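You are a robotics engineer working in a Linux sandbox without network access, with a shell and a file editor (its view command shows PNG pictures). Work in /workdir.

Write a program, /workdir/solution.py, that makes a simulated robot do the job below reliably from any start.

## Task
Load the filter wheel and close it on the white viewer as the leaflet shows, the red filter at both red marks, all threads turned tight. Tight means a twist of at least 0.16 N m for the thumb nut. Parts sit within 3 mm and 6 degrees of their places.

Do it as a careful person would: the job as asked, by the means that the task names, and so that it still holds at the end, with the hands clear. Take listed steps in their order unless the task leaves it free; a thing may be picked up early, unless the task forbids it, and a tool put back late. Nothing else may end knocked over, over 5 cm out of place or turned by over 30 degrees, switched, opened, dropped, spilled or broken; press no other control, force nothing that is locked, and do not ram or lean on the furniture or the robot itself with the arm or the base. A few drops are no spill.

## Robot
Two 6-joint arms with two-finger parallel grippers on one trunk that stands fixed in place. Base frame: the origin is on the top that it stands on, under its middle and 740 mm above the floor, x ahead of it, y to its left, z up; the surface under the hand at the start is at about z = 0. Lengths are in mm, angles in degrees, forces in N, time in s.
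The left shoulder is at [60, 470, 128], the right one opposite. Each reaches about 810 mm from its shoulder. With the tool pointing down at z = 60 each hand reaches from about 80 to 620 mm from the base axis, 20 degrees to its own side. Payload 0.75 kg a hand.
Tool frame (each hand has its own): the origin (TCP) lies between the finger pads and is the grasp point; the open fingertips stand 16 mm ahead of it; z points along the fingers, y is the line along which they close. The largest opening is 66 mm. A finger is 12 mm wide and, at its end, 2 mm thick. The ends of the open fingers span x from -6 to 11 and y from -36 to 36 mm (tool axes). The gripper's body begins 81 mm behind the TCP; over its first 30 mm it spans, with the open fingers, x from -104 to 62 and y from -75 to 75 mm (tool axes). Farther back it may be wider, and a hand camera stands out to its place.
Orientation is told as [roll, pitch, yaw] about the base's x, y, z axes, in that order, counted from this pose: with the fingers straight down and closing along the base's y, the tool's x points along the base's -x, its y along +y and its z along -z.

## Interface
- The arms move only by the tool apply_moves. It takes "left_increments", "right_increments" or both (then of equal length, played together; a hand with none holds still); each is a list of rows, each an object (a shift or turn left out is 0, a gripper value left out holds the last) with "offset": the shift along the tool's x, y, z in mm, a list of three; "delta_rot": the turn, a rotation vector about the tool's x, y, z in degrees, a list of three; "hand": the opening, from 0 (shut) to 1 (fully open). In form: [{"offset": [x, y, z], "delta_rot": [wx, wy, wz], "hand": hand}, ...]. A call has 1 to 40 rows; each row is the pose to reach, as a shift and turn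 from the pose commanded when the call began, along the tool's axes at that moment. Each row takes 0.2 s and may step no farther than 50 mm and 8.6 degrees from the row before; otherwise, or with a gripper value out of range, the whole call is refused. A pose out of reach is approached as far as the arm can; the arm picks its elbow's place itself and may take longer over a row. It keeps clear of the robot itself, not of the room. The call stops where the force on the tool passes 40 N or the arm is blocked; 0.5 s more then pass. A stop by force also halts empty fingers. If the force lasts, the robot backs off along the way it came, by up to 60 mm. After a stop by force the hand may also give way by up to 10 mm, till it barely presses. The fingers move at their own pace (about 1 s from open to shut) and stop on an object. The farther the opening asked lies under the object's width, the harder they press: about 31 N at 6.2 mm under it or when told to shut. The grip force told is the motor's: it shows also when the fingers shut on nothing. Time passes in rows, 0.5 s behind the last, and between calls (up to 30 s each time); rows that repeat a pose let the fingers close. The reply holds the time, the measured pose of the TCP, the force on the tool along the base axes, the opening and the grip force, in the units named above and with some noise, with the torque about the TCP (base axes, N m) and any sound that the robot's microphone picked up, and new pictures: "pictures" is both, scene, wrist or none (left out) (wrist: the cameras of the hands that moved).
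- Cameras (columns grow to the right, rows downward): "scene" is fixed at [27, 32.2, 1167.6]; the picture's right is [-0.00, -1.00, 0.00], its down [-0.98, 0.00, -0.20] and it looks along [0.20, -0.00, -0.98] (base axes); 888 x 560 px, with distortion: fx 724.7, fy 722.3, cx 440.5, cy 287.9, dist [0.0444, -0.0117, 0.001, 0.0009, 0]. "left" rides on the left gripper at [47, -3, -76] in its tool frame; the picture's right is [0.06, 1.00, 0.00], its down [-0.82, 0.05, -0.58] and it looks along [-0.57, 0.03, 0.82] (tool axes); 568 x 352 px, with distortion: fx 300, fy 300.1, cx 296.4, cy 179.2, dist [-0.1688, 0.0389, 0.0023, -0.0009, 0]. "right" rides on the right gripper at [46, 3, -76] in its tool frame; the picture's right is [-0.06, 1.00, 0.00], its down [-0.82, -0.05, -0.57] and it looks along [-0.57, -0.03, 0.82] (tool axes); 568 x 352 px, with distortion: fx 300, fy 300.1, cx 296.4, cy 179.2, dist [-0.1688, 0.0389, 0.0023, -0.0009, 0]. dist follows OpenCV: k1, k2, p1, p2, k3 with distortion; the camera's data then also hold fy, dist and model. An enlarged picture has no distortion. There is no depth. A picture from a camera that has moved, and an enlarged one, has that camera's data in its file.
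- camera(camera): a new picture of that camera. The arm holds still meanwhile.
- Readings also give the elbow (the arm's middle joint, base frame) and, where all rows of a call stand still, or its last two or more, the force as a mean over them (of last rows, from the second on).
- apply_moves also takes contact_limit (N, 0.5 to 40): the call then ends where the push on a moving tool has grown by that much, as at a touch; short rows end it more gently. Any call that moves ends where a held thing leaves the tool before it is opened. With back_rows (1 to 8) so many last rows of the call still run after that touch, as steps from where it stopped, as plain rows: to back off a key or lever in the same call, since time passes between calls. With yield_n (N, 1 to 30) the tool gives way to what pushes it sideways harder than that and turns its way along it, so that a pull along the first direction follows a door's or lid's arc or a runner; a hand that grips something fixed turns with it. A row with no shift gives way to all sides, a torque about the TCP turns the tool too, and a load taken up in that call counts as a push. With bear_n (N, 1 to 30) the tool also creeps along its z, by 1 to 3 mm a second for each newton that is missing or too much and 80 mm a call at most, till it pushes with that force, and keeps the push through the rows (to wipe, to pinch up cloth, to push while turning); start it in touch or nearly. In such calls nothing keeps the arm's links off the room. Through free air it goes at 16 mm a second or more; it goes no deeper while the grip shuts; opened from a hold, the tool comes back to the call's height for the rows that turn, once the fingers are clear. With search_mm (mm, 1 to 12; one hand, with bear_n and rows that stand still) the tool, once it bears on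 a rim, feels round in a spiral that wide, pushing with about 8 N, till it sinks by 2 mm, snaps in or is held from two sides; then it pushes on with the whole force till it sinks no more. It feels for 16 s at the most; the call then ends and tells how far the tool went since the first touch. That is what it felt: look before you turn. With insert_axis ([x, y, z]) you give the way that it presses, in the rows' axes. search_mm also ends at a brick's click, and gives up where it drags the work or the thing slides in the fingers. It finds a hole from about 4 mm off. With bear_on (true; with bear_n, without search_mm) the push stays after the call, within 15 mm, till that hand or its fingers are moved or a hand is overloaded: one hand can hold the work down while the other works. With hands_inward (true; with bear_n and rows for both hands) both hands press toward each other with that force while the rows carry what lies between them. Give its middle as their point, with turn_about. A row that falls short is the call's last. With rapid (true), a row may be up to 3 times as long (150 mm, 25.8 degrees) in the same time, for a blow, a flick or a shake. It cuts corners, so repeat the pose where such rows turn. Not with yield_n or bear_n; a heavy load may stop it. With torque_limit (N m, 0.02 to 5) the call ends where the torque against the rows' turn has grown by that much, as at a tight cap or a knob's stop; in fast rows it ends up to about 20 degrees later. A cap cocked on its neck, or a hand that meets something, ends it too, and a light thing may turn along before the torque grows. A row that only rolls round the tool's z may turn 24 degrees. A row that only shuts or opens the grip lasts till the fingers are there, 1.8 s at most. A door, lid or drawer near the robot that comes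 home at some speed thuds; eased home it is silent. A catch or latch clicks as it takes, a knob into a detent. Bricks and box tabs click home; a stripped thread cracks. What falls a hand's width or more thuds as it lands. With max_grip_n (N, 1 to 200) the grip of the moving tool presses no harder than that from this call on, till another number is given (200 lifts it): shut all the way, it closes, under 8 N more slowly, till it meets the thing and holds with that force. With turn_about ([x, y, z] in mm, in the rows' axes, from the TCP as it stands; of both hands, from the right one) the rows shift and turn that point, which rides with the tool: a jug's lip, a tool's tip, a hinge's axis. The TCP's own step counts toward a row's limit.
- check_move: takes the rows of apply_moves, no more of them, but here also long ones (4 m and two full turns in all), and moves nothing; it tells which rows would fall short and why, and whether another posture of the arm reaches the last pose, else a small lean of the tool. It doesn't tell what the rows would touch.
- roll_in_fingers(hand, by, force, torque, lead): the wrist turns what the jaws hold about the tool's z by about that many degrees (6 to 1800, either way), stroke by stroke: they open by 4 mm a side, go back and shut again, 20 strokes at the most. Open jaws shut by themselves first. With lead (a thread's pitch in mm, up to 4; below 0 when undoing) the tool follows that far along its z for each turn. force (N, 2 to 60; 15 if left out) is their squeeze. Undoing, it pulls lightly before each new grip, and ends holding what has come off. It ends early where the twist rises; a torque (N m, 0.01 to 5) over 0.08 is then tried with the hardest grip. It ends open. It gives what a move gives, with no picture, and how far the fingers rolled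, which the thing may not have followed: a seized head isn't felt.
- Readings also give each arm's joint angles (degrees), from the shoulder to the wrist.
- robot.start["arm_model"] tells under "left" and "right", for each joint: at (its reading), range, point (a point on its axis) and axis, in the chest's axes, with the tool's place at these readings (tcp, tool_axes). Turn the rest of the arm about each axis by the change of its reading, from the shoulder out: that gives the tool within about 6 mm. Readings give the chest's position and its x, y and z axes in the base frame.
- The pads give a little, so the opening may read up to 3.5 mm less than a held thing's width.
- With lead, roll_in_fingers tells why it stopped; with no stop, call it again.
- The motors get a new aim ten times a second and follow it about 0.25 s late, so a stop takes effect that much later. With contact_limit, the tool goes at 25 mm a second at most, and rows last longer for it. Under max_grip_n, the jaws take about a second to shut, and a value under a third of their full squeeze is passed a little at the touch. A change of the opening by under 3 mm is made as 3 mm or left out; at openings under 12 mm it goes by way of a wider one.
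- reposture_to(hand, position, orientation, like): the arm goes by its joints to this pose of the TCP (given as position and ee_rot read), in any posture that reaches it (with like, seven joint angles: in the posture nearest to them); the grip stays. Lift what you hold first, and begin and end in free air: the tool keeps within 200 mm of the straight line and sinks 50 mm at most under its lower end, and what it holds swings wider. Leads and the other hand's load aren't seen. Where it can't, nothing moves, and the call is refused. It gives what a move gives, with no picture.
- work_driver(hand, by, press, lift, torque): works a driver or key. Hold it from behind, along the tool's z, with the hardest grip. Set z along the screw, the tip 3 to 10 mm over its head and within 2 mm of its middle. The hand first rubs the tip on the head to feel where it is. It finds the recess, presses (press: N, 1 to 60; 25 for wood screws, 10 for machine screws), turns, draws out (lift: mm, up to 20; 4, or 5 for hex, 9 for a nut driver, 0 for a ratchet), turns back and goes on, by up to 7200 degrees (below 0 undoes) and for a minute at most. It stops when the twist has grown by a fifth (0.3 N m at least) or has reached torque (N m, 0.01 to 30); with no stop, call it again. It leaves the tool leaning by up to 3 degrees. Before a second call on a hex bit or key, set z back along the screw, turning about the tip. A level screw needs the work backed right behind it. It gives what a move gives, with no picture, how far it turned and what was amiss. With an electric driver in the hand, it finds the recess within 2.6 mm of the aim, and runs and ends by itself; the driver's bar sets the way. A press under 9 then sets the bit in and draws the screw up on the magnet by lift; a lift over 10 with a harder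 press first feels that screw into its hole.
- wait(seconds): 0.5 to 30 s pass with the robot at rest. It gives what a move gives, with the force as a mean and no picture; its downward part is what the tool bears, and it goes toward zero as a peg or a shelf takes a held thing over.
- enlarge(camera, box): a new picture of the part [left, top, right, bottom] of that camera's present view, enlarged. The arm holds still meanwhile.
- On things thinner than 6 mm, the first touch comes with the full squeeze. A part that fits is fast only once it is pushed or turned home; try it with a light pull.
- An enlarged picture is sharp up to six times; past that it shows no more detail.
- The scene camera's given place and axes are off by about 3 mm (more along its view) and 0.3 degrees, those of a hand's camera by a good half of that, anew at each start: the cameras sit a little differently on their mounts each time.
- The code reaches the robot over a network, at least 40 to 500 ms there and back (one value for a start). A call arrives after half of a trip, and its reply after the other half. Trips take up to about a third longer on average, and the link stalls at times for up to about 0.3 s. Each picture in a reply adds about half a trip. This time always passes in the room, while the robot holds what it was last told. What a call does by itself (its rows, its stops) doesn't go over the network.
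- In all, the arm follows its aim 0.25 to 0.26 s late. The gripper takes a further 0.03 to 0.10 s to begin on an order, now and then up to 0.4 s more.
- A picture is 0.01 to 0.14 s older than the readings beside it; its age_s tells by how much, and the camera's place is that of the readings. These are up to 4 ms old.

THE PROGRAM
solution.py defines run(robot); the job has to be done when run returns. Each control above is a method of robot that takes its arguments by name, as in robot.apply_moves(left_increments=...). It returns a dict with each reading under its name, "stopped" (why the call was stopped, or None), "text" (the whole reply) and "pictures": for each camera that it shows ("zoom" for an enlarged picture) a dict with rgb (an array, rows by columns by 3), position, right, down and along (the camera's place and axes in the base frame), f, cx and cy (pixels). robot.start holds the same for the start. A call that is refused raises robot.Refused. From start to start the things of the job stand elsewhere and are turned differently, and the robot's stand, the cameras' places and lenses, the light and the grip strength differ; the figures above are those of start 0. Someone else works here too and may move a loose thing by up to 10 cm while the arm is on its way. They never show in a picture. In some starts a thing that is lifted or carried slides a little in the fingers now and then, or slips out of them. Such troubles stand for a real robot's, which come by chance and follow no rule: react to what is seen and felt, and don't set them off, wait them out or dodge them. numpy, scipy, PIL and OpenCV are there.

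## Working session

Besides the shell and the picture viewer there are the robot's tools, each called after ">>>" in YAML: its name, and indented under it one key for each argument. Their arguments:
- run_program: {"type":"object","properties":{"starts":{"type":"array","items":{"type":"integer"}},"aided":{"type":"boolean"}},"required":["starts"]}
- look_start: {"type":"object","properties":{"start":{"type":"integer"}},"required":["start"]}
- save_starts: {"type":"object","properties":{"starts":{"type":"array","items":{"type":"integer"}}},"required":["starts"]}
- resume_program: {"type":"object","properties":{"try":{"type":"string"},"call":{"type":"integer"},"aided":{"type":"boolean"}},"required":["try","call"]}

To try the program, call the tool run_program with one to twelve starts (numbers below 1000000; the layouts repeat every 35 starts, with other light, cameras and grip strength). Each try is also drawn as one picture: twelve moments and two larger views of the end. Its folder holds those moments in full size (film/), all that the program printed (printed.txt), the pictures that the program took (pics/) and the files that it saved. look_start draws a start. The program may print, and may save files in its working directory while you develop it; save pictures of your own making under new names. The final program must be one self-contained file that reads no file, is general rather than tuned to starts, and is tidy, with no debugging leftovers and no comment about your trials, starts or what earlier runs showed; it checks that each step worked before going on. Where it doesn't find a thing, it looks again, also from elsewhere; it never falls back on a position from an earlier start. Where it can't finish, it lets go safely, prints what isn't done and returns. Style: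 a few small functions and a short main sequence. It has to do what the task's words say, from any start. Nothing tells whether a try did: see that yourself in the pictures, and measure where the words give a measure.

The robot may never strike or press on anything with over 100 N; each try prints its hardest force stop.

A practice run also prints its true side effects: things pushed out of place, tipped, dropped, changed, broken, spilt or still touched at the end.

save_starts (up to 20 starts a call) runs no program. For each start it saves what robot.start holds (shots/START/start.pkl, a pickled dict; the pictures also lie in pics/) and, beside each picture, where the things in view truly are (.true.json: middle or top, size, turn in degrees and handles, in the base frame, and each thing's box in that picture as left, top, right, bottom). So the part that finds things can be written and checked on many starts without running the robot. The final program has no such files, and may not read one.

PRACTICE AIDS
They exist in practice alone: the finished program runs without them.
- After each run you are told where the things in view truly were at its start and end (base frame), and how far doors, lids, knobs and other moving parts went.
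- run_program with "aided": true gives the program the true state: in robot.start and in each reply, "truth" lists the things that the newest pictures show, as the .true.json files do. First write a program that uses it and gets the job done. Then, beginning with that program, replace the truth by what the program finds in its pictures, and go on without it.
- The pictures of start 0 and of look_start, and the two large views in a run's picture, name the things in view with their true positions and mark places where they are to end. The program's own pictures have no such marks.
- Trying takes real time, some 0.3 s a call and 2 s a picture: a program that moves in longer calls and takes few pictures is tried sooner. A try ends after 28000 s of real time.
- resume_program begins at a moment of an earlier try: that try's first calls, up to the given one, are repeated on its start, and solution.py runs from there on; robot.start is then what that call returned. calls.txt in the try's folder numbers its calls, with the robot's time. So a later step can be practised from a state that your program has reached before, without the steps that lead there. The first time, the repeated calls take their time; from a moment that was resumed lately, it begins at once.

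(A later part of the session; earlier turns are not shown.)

>>> run_program:
  starts: [192,193,194,195,196,197,198,199,200,201,202,203]

```text
start 192: the program ran to its end; ended at 646 s after 419 calls; force stops 0; side effects: none; picture: runs/052_start192/film.png
truly, at the start (base frame, mm): filter viewer middle [308.0, 49.0, 44.0], turned -109.0 degrees; filter wheel middle [231.0, 300.0, 15.0], turned 103.0 degrees; red filter middle [158.0, -308.0, 8.0], turned -42.0 degrees; yellow filter middle [212.0, 552.0, 8.0], turned 170.0 degrees; blue filter middle [324.0, 463.0, 8.0], turned 20.0 degrees; orange filter middle [402.0, -393.0, 8.0], turned -97.0 degrees; green filter middle [124.0, -164.0, 8.0], turned 56.0 degrees; purple filter middle [225.0, -291.0, 8.0], turned 2.0 degrees; wheel cover middle [388.0, -223.0, 8.0], turned -147.0 degrees; thumb nut middle [419.0, 257.0, 9.0], turned 18.0 degrees; leaflet middle [614.0, 50.0, 133.0], turned -90.0 degrees
truly, at the end (base frame, mm): filter viewer middle [308.0, 49.0, 44.0], turned -109.0 degrees; filter wheel middle [308.0, 49.0, 57.0], turned -109.0 degrees; red filter middle [259.0, 66.0, 53.0], turned 19.0 degrees; yellow filter middle [269.0, 15.0, 53.0], turned 135.0 degrees; blue filter middle [318.0, -2.0, 53.0], turned -40.0 degrees; orange filter middle [357.0, 32.0, 53.0], turned -79.0 degrees; green filter middle [347.0, 83.0, 53.0], turned -37.0 degrees; purple filter middle [298.0, 100.0, 53.0], turned 27.0 degrees; wheel cover middle [308.0, 49.0, 68.0], turned -109.0 degrees; thumb nut middle [308.0, 49.0, 86.0], turned -5.0 degrees; aperture ring middle [270.0, -880.0, 9.0], turned -90.0 degrees; large lens cell middle [390.0, -860.0, 10.0], turned -90.0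 degrees

start 193: the program ran to its end; ended at 689 s after 446 calls; force stops 0; side effects: none; picture: runs/052_start193/film.png
truly, at the start (base frame, mm): filter viewer middle [321.0, 19.0, 44.0], turned 6.0 degrees; filter wheel middle [353.0, 293.0, 15.0], turned -67.0 degrees; red filter middle [222.0, -427.0, 8.0], turned 128.0 degrees; yellow filter middle [200.0, 349.0, 8.0], turned 156.0 degrees; blue filter middle [197.0, 434.0, 8.0], turned -13.0 degrees; orange filter middle [452.0, -395.0, 8.0], turned 155.0 degrees; green filter middle [155.0, -35.0, 8.0], turned -42.0 degrees; purple filter middle [209.0, -157.0, 8.0], turned 15.0 degrees; wheel cover middle [358.0, -206.0, 8.0], turned 122.0 degrees; thumb nut middle [520.0, 348.0, 9.0], turned 142.0 degrees; leaflet middle [585.0, 11.0, 133.0], turned -92.0 degrees
truly, at the end (base frame, mm): filter viewer middle [321.0, 19.0, 44.0], turned 6.0 degrees; filter wheel middle [321.0, 19.0, 57.0], turned 6.0 degrees; red filter middle [327.0, -33.0, 53.0], turned 171.0 degrees; yellow filter middle [369.0, -2.0, 53.0], turned 137.0 degrees; blue filter middle [363.0, 50.0, 53.0], turned 78.0 degrees; orange filter middle [316.0, 71.0, 53.0], turned -152.0 degrees; green filter middle [274.0, 40.0, 53.0], turned -88.0 degrees; purple filter middle [279.0, -11.0, 53.0], turned 8.0 degrees; wheel cover middle [322.0, 19.0, 68.0], turned 126.0 degrees; thumb nut middle [321.0, 19.0, 86.0], turned 93.0 degrees; aperture ring middle [270.0, -880.0, 9.0], turned -90.0 degrees; large lens cell middle [390.0, -860.0, 10.0], turned -90.0 degrees

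start 194: the program ran to its end; ended at 600 s after 378 calls; force stops 0; side effects: none; picture: runs/052_start194/film.png
truly, at the start (base frame, mm): filter viewer middle [290.0, 50.0, 44.0], turned -90.0 degrees; filter wheel middle [250.0, 258.0, 15.0], turned 89.0 degrees; red filter middle [312.0, -298.0, 8.0], turned 72.0 degrees; yellow filter middle [258.0, 483.0, 8.0], turned -11.0 degrees; blue filter middle [404.0, 485.0, 8.0], turned -10.0 degrees; orange filter middle [451.0, -412.0, 8.0], turned -94.0 degrees; green filter middle [130.0, -104.0, 8.0], turned 31.0 degrees; purple filter middle [236.0, -299.0, 8.0], turned -10.0 degrees; wheel cover middle [287.0, -158.0, 8.0], turned -76.0 degrees; thumb nut middle [370.0, 386.0, 9.0], turned 39.0 degrees; leaflet middle [528.0, 56.0, 133.0], turned -93.0 degrees
truly, at the end (base frame, mm): filter viewer middle [290.0, 50.0, 44.0], turned -90.0 degrees; filter wheel middle [290.0, 50.0, 57.0], turned -90.0 degrees; red filter middle [238.0, 50.0, 53.0], turned 167.0 degrees; yellow filter middle [264.0, 5.0, 53.0], turned -139.0 degrees; blue filter middle [316.0, 6.0, 53.0], turned -72.0 degrees; orange filter middle [342.0, 51.0, 53.0], turned -61.0 degrees; green filter middle [316.0, 95.0, 53.0], turned -58.0 degrees; purple filter middle [264.0, 95.0, 53.0], turned 26.0 degrees; wheel cover middle [290.0, 50.0, 68.0], turned -90.0 degrees; thumb nut middle [290.0, 50.0, 86.0], turned -2.0 degrees; large lens cell middle [340.0, -860.0, 10.0], turned -90.0 degrees; aperture ring middle [220.0, -880.0, 9.0], turned -90.0 degrees

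start 195: the program ran to its end; ended at 725 s after 479 calls; force stops 0; side effects: none; picture: runs/052_start195/film.png
truly, at the start (base frame, mm): filter viewer middle [387.0, 59.0, 44.0], turned -91.0 degrees; filter wheel middle [308.0, 330.0, 15.0], turned -105.0 degrees; red filter middle [173.0, -356.0, 8.0], turned -27.0 degrees; yellow filter middle [316.0, 555.0, 8.0], turned 55.0 degrees; blue filter middle [406.0, 481.0, 8.0], turned 93.0 degrees; orange filter middle [431.0, -419.0, 8.0], turned -166.0 degrees; green filter middle [149.0, -78.0, 8.0], turned 63.0 degrees; purple filter middle [263.0, -139.0, 8.0], turned 87.0 degrees; wheel cover middle [401.0, -209.0, 8.0], turned 167.0 degrees; thumb nut middle [144.0, 62.0, 9.0], turned -110.0 degrees; leaflet middle [614.0, 50.0, 133.0], turned -90.0 degrees
truly, at the end (base frame, mm): filter viewer middle [387.0, 59.0, 44.0], turned -91.0 degrees; filter wheel middle [386.0, 59.0, 57.0], turned -92.0 degrees; red filter middle [334.0, 60.0, 53.0], turned 112.0 degrees; yellow filter middle [359.0, 14.0, 53.0], turned -34.0 degrees; blue filter middle [411.0, 13.0, 53.0], turned 38.0 degrees; orange filter middle [438.0, 57.0, 53.0], turned -138.0 degrees; green filter middle [414.0, 103.0, 53.0], turned 161.0 degrees; purple filter middle [361.0, 104.0, 53.0], turned 112.0 degrees; wheel cover middle [386.0, 58.0, 68.0], turned -152.0 degrees; thumb nut middle [387.0, 59.0, 86.0], turned -5.0 degrees; aperture ring middle [270.0, -880.0, 9.0], turned -90.0 degrees; large lens cell middle [390.0, -860.0, 10.0], turned -90.0 degrees
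Starting over with the purple, as the purple does not go into its place.

start 196: the program ran to its end; ended at 683 s after 376 calls; force stops 0; side effects: none; picture: runs/052_start196/film.png
truly, at the start (base frame, mm): filter viewer middle [337.0, -27.0, 44.0], turned 170.0 degrees; filter wheel middle [314.0, 198.0, 15.0], turned -17.0 degrees; red filter middle [238.0, -502.0, 8.0], turned 63.0 degrees; yellow filter middle [172.0, 210.0, 8.0], turned -6.0 degrees; blue filter middle [286.0, 438.0, 8.0], turned 135.0 degrees; orange filter middle [408.0, -488.0, 8.0], turned 95.0 degrees; green filter middle [123.0, -122.0, 8.0], turned 139.0 degrees; purple filter middle [172.0, -311.0, 8.0], turned 14.0 degrees; wheel cover middle [376.0, -342.0, 8.0], turned -50.0 degrees; thumb nut middle [475.0, 197.0, 9.0], turned 108.0 degrees; leaflet middle [614.0, -50.0, 133.0], turned -90.0 degrees
truly, at the end (base frame, mm): filter viewer middle [336.0, -28.0, 44.0], turned 170.0 degrees; filter wheel middle [336.0, -28.0, 57.0], turned 170.0 degrees; blue filter middle [287.0, -46.0, 53.0], turned 114.0 degrees; orange filter middle [327.0, -79.0, 53.0], turned 149.0 degrees; green filter middle [376.0, -62.0, 53.0], turned 68.0 degrees; purple filter middle [385.0, -11.0, 53.0], turned 14.0 degrees; wheel cover middle [336.0, -28.0, 68.0], turned -10.0 degrees; thumb nut middle [336.0, -28.0, 86.0], turned -2.0 degrees

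start 197: the program ran to its end; ended at 690 s after 365 calls; force stops 0; side effects: none; picture: runs/052_start197/film.png
truly, at the start (base frame, mm): filter viewer middle [373.0, 11.0, 44.0], turned -111.0 degrees; filter wheel middle [361.0, 223.0, 15.0], turned -94.0 degrees; red filter middle [284.0, -386.0, 8.0], turned -162.0 degrees; yellow filter middle [118.0, 348.0, 8.0], turned 84.0 degrees; blue filter middle [393.0, 465.0, 8.0], turned 166.0 degrees; orange filter middle [403.0, -508.0, 8.0], turned -164.0 degrees; green filter middle [122.0, -176.0, 8.0], turned -102.0 degrees; purple filter middle [188.0, -114.0, 8.0], turned 167.0 degrees; wheel cover middle [470.0, -320.0, 8.0], turned 14.0 degrees; thumb nut middle [498.0, 381.0, 9.0], turned -127.0 degrees; leaflet middle [610.0, 58.0, 133.0], turned -88.0 degrees
truly, at the end (base frame, mm): filter viewer middle [373.0, 11.0, 44.0], turned -111.0 degrees; filter wheel middle [373.0, 10.0, 57.0], turned -111.0 degrees; red filter middle [324.0, 29.0, 53.0], turned -175.0 degrees; yellow filter middle [333.0, -22.0, 53.0], turned -159.0 degrees; blue filter middle [381.0, -41.0, 53.0], turned 109.0 degrees; orange filter middle [422.0, -8.0, 53.0], turned -120.0 degrees; green filter middle [413.0, 44.0, 53.0], turned 165.0 degrees; purple filter middle [364.0, 62.0, 53.0], turned 138.0 degrees; wheel cover middle [373.0, 10.0, 68.0], turned 70.0 degrees; thumb nut middle [373.0, 11.0, 86.0], turned -173.0 degrees

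start 198: the program ran to its end; ended at 626 s after 371 calls; force stops 0; side effects: none; picture: runs/052_start198/film.png
truly, at the start (base frame, mm): filter viewer middle [310.0, 22.0, 44.0], turned -178.0 degrees; filter wheel middle [344.0, 268.0, 15.0], turned -63.0 degrees; red filter middle [169.0, -332.0, 8.0], turned -136.0 degrees; yellow filter middle [380.0, 424.0, 8.0], turned 122.0 degrees; blue filter middle [251.0, 512.0, 8.0], turned -74.0 degrees; orange filter middle [448.0, -367.0, 8.0], turned 85.0 degrees; green filter middle [101.0, -8.0, 8.0], turned 84.0 degrees; purple filter middle [178.0, -121.0, 8.0], turned 143.0 degrees; wheel cover middle [377.0, -199.0, 8.0], turned -89.0 degrees; thumb nut middle [168.0, 162.0, 9.0], turned -75.0 degrees; leaflet middle [604.0, 113.0, 133.0], turned -86.0 degrees
truly, at the end (base frame, mm): filter viewer middle [310.0, 22.0, 44.0], turned -178.0 degrees; filter wheel middle [310.0, 22.0, 57.0], turned -177.0 degrees; red filter middle [307.0, 73.0, 53.0], turned 8.0 degrees; yellow filter middle [264.0, 45.0, 53.0], turned 64.0 degrees; blue filter middle [267.0, -7.0, 53.0], turned -138.0 degrees; orange filter middle [313.0, -30.0, 53.0], turned 129.0 degrees; green filter middle [356.0, -2.0, 53.0], turned -3.0 degrees; purple filter middle [353.0, 50.0, 53.0], turned 99.0 degrees; wheel cover middle [310.0, 22.0, 68.0], turned -58.0 degrees; thumb nut middle [310.0, 22.0, 86.0], turned -54.0 degrees; aperture ring middle [270.0, -880.0, 9.0], turned -90.0 degrees; large lens cell middle [390.0, -860.0, 10.0], turned -90.0 degrees

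start 199: the program ran to its end; ended at 746 s after 415 calls; force stops 0; side effects: none; picture: runs/052_start199/film.png
truly, at the start (base frame, mm): filter viewer middle [324.0, -59.0, 44.0], turned 41.0 degrees; filter wheel middle [353.0, 206.0, 15.0], turned -175.0 degrees; red filter middle [310.0, -299.0, 8.0], turned 13.0 degrees; yellow filter middle [277.0, 334.0, 8.0], turned 90.0 degrees; blue filter middle [217.0, 453.0, 8.0], turned -87.0 degrees; orange filter middle [347.0, -406.0, 8.0], turned -13.0 degrees; green filter middle [93.0, -172.0, 8.0], turned -60.0 degrees; purple filter middle [240.0, -236.0, 8.0], turned 141.0 degrees; wheel cover middle [475.0, -321.0, 8.0], turned 178.0 degrees; thumb nut middle [418.0, 361.0, 9.0], turned -119.0 degrees; leaflet middle [590.0, 32.0, 133.0], turned -91.0 degrees
truly, at the end (base frame, mm): filter viewer middle [324.0, -59.0, 44.0], turned 41.0 degrees; filter wheel middle [324.0, -59.0, 57.0], turned 41.0 degrees; red filter middle [359.0, -98.0, 53.0], turned 66.0 degrees; yellow filter middle [375.0, -49.0, 53.0], turned 88.0 degrees; blue filter middle [340.0, -10.0, 53.0], turned -55.0 degrees; orange filter middle [290.0, -20.0, 53.0], turned 76.0 degrees; green filter middle [273.0, -69.0, 53.0], turned 94.0 degrees; purple filter middle [307.0, -108.0, 53.0], turned 159.0 degrees; wheel cover middle [324.0, -59.0, 68.0], turned -139.0 degrees; thumb nut middle [324.0, -59.0, 86.0], turned 166.0 degrees

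start 200: the program ran to its end; ended at 587 s after 406 calls; force stops 0; side effects: none; picture: runs/052_start200/film.png
truly, at the start (base frame, mm): filter viewer middle [269.0, 36.0, 44.0], turned -12.0 degrees; filter wheel middle [246.0, 262.0, 15.0], turned -174.0 degrees; red filter middle [393.0, -388.0, 8.0], turned -99.0 degrees; yellow filter middle [251.0, 405.0, 8.0], turned -44.0 degrees; blue filter middle [371.0, 517.0, 8.0], turned -99.0 degrees; orange filter middle [312.0, -373.0, 8.0], turned -57.0 degrees; green filter middle [180.0, -124.0, 8.0], turned 113.0 degrees; purple filter middle [150.0, -346.0, 8.0], turned 7.0 degrees; wheel cover middle [383.0, -197.0, 8.0], turned -101.0 degrees; thumb nut middle [415.0, 224.0, 9.0], turned 16.0 degrees; leaflet middle [615.0, 70.0, 133.0], turned -90.0 degrees
truly, at the end (base frame, mm): filter viewer middle [269.0, 36.0, 44.0], turned -12.0 degrees; filter wheel middle [270.0, 36.0, 57.0], turned -13.0 degrees; red filter middle [258.0, -15.0, 53.0], turned -95.0 degrees; yellow filter middle [308.0, 1.0, 53.0], turned -90.0 degrees; blue filter middle [319.0, 52.0, 53.0], turned -137.0 degrees; orange filter middle [281.0, 87.0, 53.0], turned -13.0 degrees; green filter middle [231.0, 71.0, 53.0], turned 100.0 degrees; purple filter middle [220.0, 21.0, 53.0], turned 23.0 degrees; wheel cover middle [270.0, 36.0, 68.0], turned -73.0 degrees; thumb nut middle [269.0, 36.0, 86.0], turned -25.0 degrees; aperture ring middle [270.0, -880.0, 9.0], turned -90.0 degrees; large lens cell middle [390.0, -860.0, 10.0], turned -90.0 degrees

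start 201: the program ran to its end; ended at 609 s after 382 calls; force stops 0; side effects: none; picture: runs/052_start201/film.png
truly, at the start (base frame, mm): filter viewer middle [348.0, 22.0, 44.0], turned -80.0 degrees; filter wheel middle [257.0, 267.0, 15.0], turned -71.0 degrees; red filter middle [322.0, -423.0, 8.0], turned 49.0 degrees; yellow filter middle [324.0, 427.0, 8.0], turned 55.0 degrees; blue filter middle [504.0, 397.0, 8.0], turned -119.0 degrees; orange filter middle [526.0, -415.0, 8.0], turned -35.0 degrees; green filter middle [166.0, -46.0, 8.0], turned 95.0 degrees; purple filter middle [113.0, -322.0, 8.0], turned 160.0 degrees; wheel cover middle [384.0, -229.0, 8.0], turned -111.0 degrees; thumb nut middle [488.0, 262.0, 9.0], turned 156.0 degrees; leaflet middle [607.0, -29.0, 133.0], turned -88.0 degrees
truly, at the end (base frame, mm): filter viewer middle [348.0, 22.0, 44.0], turned -80.0 degrees; filter wheel middle [348.0, 22.0, 57.0], turned -80.0 degrees; red filter middle [297.0, 13.0, 53.0], turned 101.0 degrees; yellow filter middle [330.0, -27.0, 53.0], turned -13.0 degrees; blue filter middle [381.0, -18.0, 53.0], turned -161.0 degrees; orange filter middle [399.0, 31.0, 53.0], turned 26.0 degrees; green filter middle [366.0, 71.0, 53.0], turned -164.0 degrees; purple filter middle [314.0, 61.0, 53.0], turned 32.0 degrees; wheel cover middle [348.0, 22.0, 68.0], turned -80.0 degrees; thumb nut middle [348.0, 22.0, 86.0], turned 103.0 degrees
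truly, parts that move: light switch rocker turns from -7 (shut) to 7 (open) degrees: 7 at the start, 7 to 7 on the way, 7 at the end

start 202: the program ran to its end; ended at 658 s after 376 calls; force stops 0; side effects: none; picture: runs/052_start202/film.png
truly, at the start (base frame, mm): filter viewer middle [321.0, 77.0, 44.0], turned -87.0 degrees; filter wheel middle [225.0, 296.0, 15.0], turned 117.0 degrees; red filter middle [277.0, -424.0, 8.0], turned 32.0 degrees; yellow filter middle [278.0, 518.0, 8.0], turned 55.0 degrees; blue filter middle [409.0, 533.0, 8.0], turned 49.0 degrees; orange filter middle [512.0, -404.0, 8.0], turned 163.0 degrees; green filter middle [136.0, -148.0, 8.0], turned 100.0 degrees; purple filter middle [253.0, -348.0, 8.0], turned 114.0 degrees; wheel cover middle [329.0, -142.0, 8.0], turned -12.0 degrees; thumb nut middle [477.0, 356.0, 9.0], turned -86.0 degrees; leaflet middle [552.0, 100.0, 133.0], turned -86.0 degrees
truly, at the end (base frame, mm): filter viewer middle [321.0, 77.0, 44.0], turned -87.0 degrees; filter wheel middle [321.0, 77.0, 57.0], turned -87.0 degrees; red filter middle [269.0, 74.0, 53.0], turned 85.0 degrees; yellow filter middle [298.0, 31.0, 53.0], turned -87.0 degrees; blue filter middle [349.0, 34.0, 53.0], turned -23.0 degrees; orange filter middle [373.0, 80.0, 53.0], turned -161.0 degrees; green filter middle [344.0, 124.0, 53.0], turned 3.0 degrees; purple filter middle [292.0, 120.0, 53.0], turned -90.0 degrees; wheel cover middle [321.0, 77.0, 68.0], turned 33.0 degrees; thumb nut middle [321.0, 77.0, 86.0], turned -29.0 degrees; large lens cell middle [340.0, -860.0, 10.0], turned -90.0 degrees; aperture ring middle [220.0, -880.0, 9.0], turned -90.0 degrees; light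 switch rocker middle [685.0, 700.0, 403.0], turned to 7.0 degrees (shut -7.0, open 7.0)
truly, parts that move: light switch rocker turns from -7 (shut) to 7 (open) degrees: 7 at the start, 7 to 7 on the way, 7 at the end

start 203: the program ran to its end; ended at 599 s after 389 calls; force stops 0; side effects: none; picture: runs/052_start203/film.png
truly, at the start (base frame, mm): filter viewer middle [338.0, 4.0, 44.0], turned -113.0 degrees; filter wheel middle [407.0, 234.0, 15.0], turned 14.0 degrees; red filter middle [210.0, -521.0, 8.0], turned 49.0 degrees; yellow filter middle [221.0, 301.0, 8.0], turned -69.0 degrees; blue filter middle [422.0, 443.0, 8.0], turned 33.0 degrees; orange filter middle [299.0, -512.0, 8.0], turned -28.0 degrees; green filter middle [161.0, -66.0, 8.0], turned -101.0 degrees; purple filter middle [219.0, -340.0, 8.0], turned -26.0 degrees; wheel cover middle [437.0, -349.0, 8.0], turned -134.0 degrees; thumb nut middle [353.0, 382.0, 9.0], turned 112.0 degrees; leaflet middle [614.0, 0.0, 133.0], turned -90.0 degrees
truly, at the end (base frame, mm): filter viewer middle [337.0, 4.0, 44.0], turned -113.0 degrees; filter wheel middle [338.0, 4.0, 57.0], turned -113.0 degrees; red filter middle [290.0, 25.0, 53.0], turned -175.0 degrees; yellow filter middle [296.0, -27.0, 53.0], turned -39.0 degrees; blue filter middle [344.0, -47.0, 53.0], turned -23.0 degrees; orange filter middle [385.0, -16.0, 53.0], turned -8.0 degrees; green filter middle [380.0, 36.0, 53.0], turned -170.0 degrees; purple filter middle [331.0, 56.0, 53.0], turned -1.0 degrees; wheel cover middle [338.0, 5.0, 68.0], turned -113.0 degrees; thumb nut middle [337.0, 4.0, 86.0], turned 61.0 degrees
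```

```bash
cd /workdir && cmp solution.py wip/final_052.py && cmp solution.py runs/052_start196/solution.py && echo same; head runs/052_start*/printed.txt | grep -v '^$' | paste -sd' '; python3 - <<'E'
import cv2,glob,numpy as np
ims=[]
for s in range(192,204):
    f=sorted(glob.glob(f'/workdir/runs/052_start{s}/pics/*.png'))[-1]
    i=cv2.resize(cv2.imread(f),(426,264),interpolation=cv2.INTER_AREA); cv2.putText(i,f'{s} '+f.split('/')[-1][:-4],(5,258),0,.6,(0,0,255),2); ims.append(i)
cv2.imwrite('/workdir/tmp/a.png',np.vstack([np.hstack(ims[i:i+4]) for i in range(0,12,4)]))
E
ls runs/052_start196/film; for s in $(seq 192 203); do echo $s $(ls runs/052_start$s/pics | grep "scene.png" | tr '\n' ' '); done
```

```text
same
==> runs/052_start192/printed.txt <== ==> runs/052_start193/printed.txt <== ==> runs/052_start194/printed.txt <== ==> runs/052_start195/printed.txt <== Starting over with the purple, as the purple does not go into its place. ==> runs/052_start196/printed.txt <== ==> runs/052_start197/printed.txt <== ==> runs/052_start198/printed.txt <== ==> runs/052_start199/printed.txt <== ==> runs/052_start200/printed.txt <== ==> runs/052_start201/printed.txt <== ==> runs/052_start202/printed.txt <== ==> runs/052_start203/printed.txt <==
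00_0s.png
01_33s.png
02_66s.png
03_90s.png
04_113s.png
05_153s.png
06_217s.png
07_274s.png
08_338s.png
09_422s.png
10_606s.png
11_683s.png
192 000_scene.png 003_scene.png 021_scene.png
193 000_scene.png 003_scene.png 022_scene.png
194 000_scene.png 002_scene.png 020_scene.png
195 000_scene.png 003_scene.png 021_scene.png
196 000_scene.png 003_scene.png 022_scene.png 040_scene.png
197 000_scene.png 003_scene.png 021_scene.png
198 000_scene.png 003_scene.png
199 000_scene.png 003_scene.png 021_scene.png
200 000_scene.png 003_scene.png
201 000_scene.png 003_scene.png
202 000_scene.png 003_scene.png
203 000_scene.png 003_scene.png 172_scene.png
```

View /workdir/tmp/a.png

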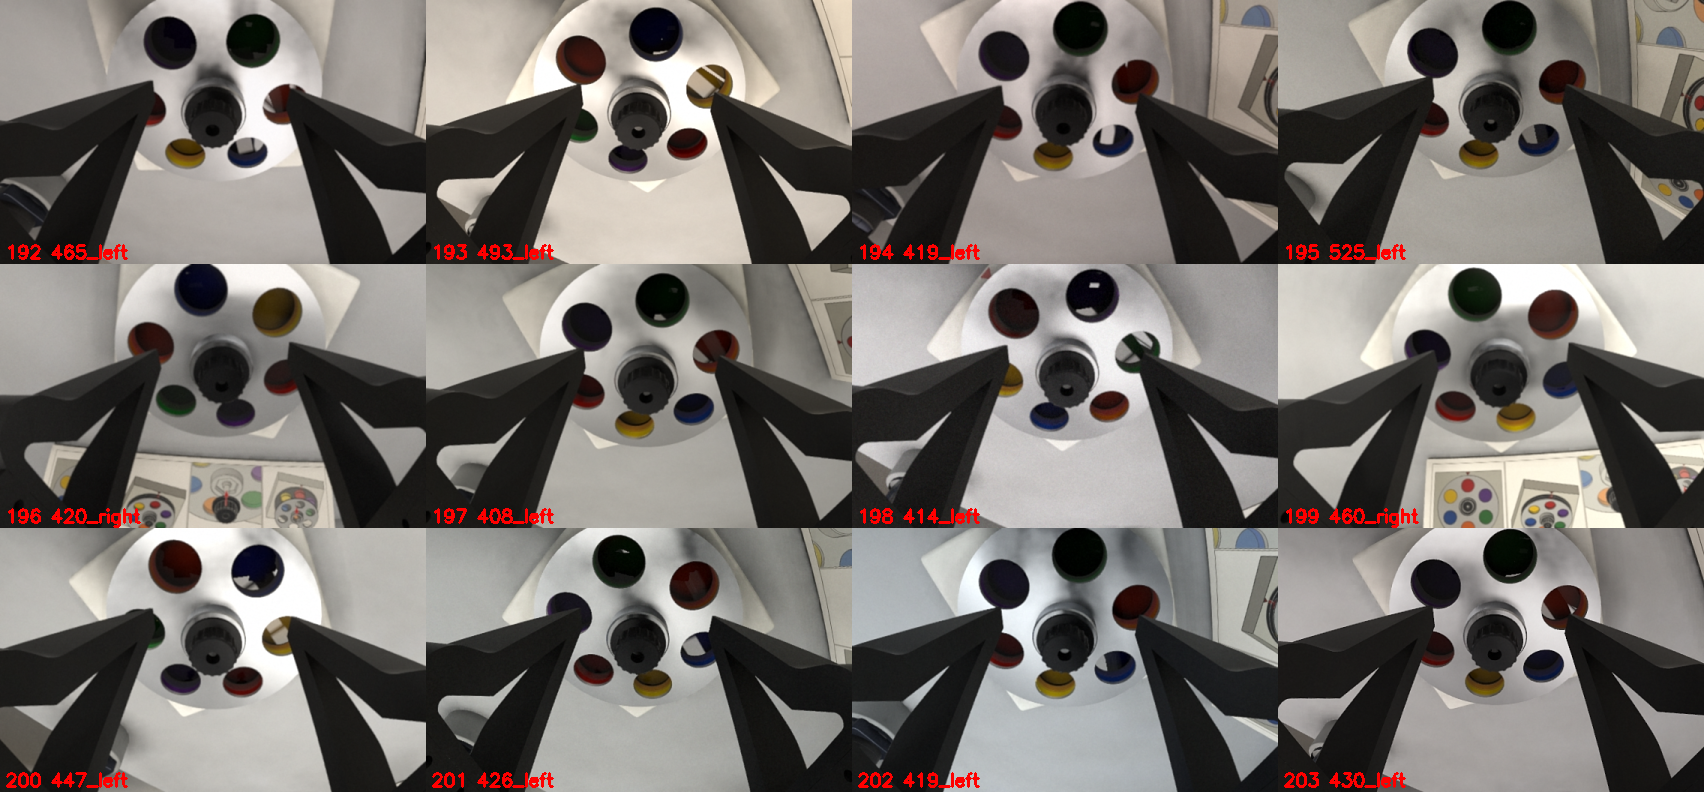

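View /workdir/runs/052_start196/film.png

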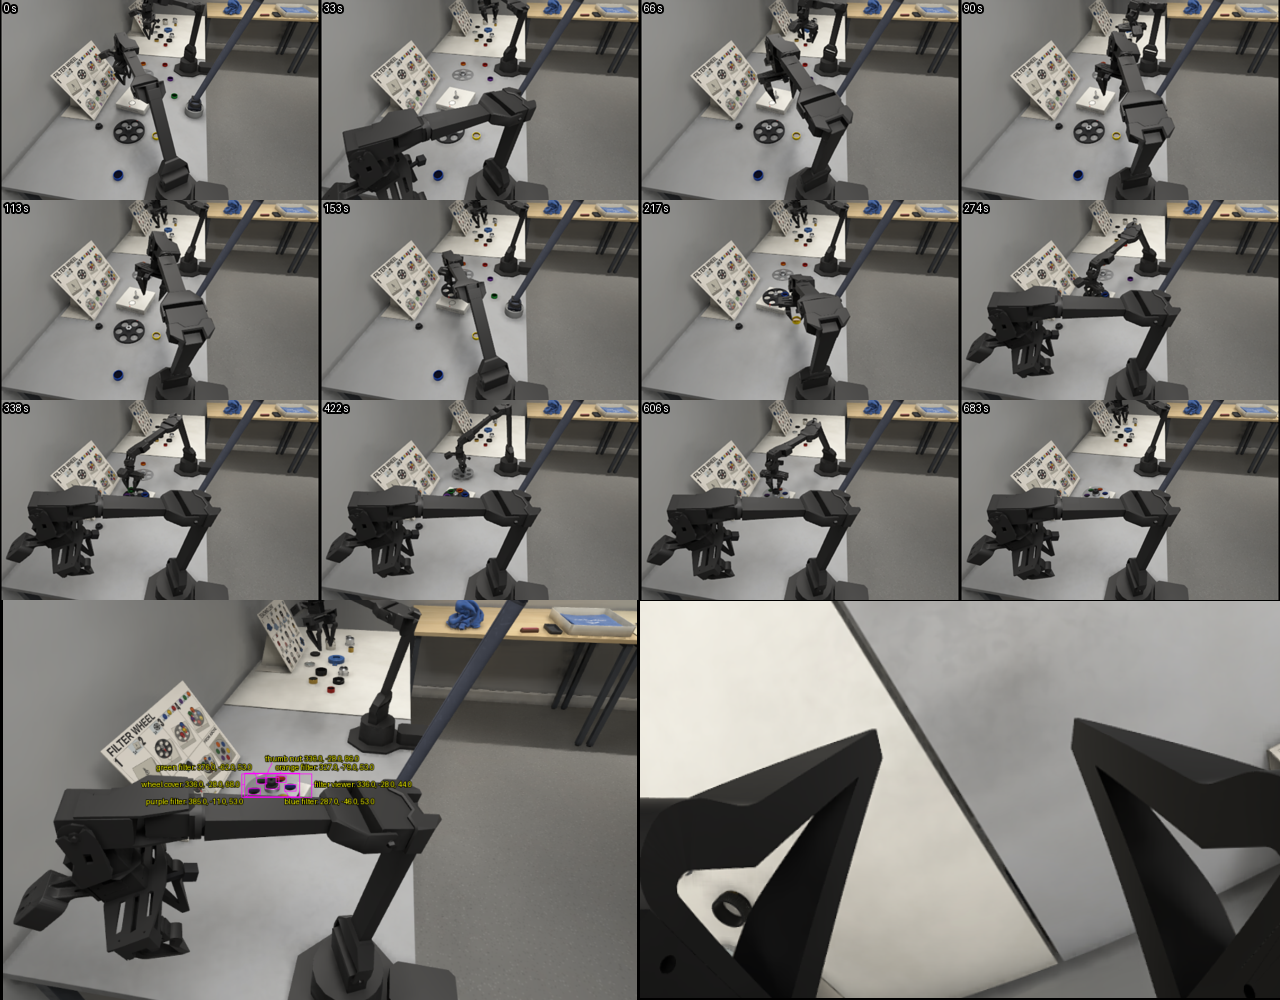

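```bash
cd /workdir && ls runs/052_start203/pics | grep png | awk -F_ '$1>=150 && $1<=195' | tr '\n' ' '; echo; ls runs/052_start195/pics | grep png | awk -F_ '$1>=150 && $1<=300' | tr '\n' ' '; python3 - <<'E'
import cv2,glob,numpy as np
fs=[f for f in sorted(glob.glob('/workdir/runs/052_start203/pics/*.png')) if 160<=int(f.split('/')[-1][:3])<=185 and 'zoom' not in f][:8]
g=[f for f in sorted(glob.glob('/workdir/runs/052_start195/pics/*.png')) if 185<=int(f.split('/')[-1][:3])<=300]
fs+=g[::max(1,len(g)//16)][:16]
ims=[]
for f in fs:
    i=cv2.resize(cv2.imread(f),(355,220),interpolation=cv2.INTER_AREA); cv2.putText(i,f.split('/')[-3][-3:]+' '+f.split('/')[-1][:-4],(5,214),0,.55,(0,0,255),2); ims.append(i)
while len(ims)%4: ims.append(ims[0]*0)
cv2.imwrite('/workdir/tmp/a.png',np.vstack([np.hstack(ims[i:i+4]) for i in range(0,len(ims),4)]))
E
```

```text
153_right.png 155_right.png 157_right.png 161_right.png 164_right.png 167_right.png 169_right.png 172_scene.png 175_right.png 178_right.png 182_right.png 185_right.png 188_right.png 191_right.png 193_right.png 195_right.png 
150_right.png 152_right.png 156_right.png 159_right.png 161_right.png 164_right.png 168_right.png 171_right.png 175_right.png 179_left.png 182_left.png 184_left.png 188_left.png 191_left.png 193_left.png 195_left.png 199_left.png 205_left.png 209_left.png 211_left.png 213_left.png 216_left.png 218_left.png 221_left.png 223_left.png 225_left.png 230_left.png 232_left.png 234_left.png 236_left.png 238_left.png 240_left.png 244_left.png 246_left.png 248_left.png 252_left.png 255_left.png 257_left.png 259_left.png 262_left.png 264_left.png 267_left.png 269_left.png 271_left.png 274_left.png 276_left.png 279_left.png 281_left.png 283_left.png 292_left.png 294_left.png 297_left.png 299_left.png 
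```

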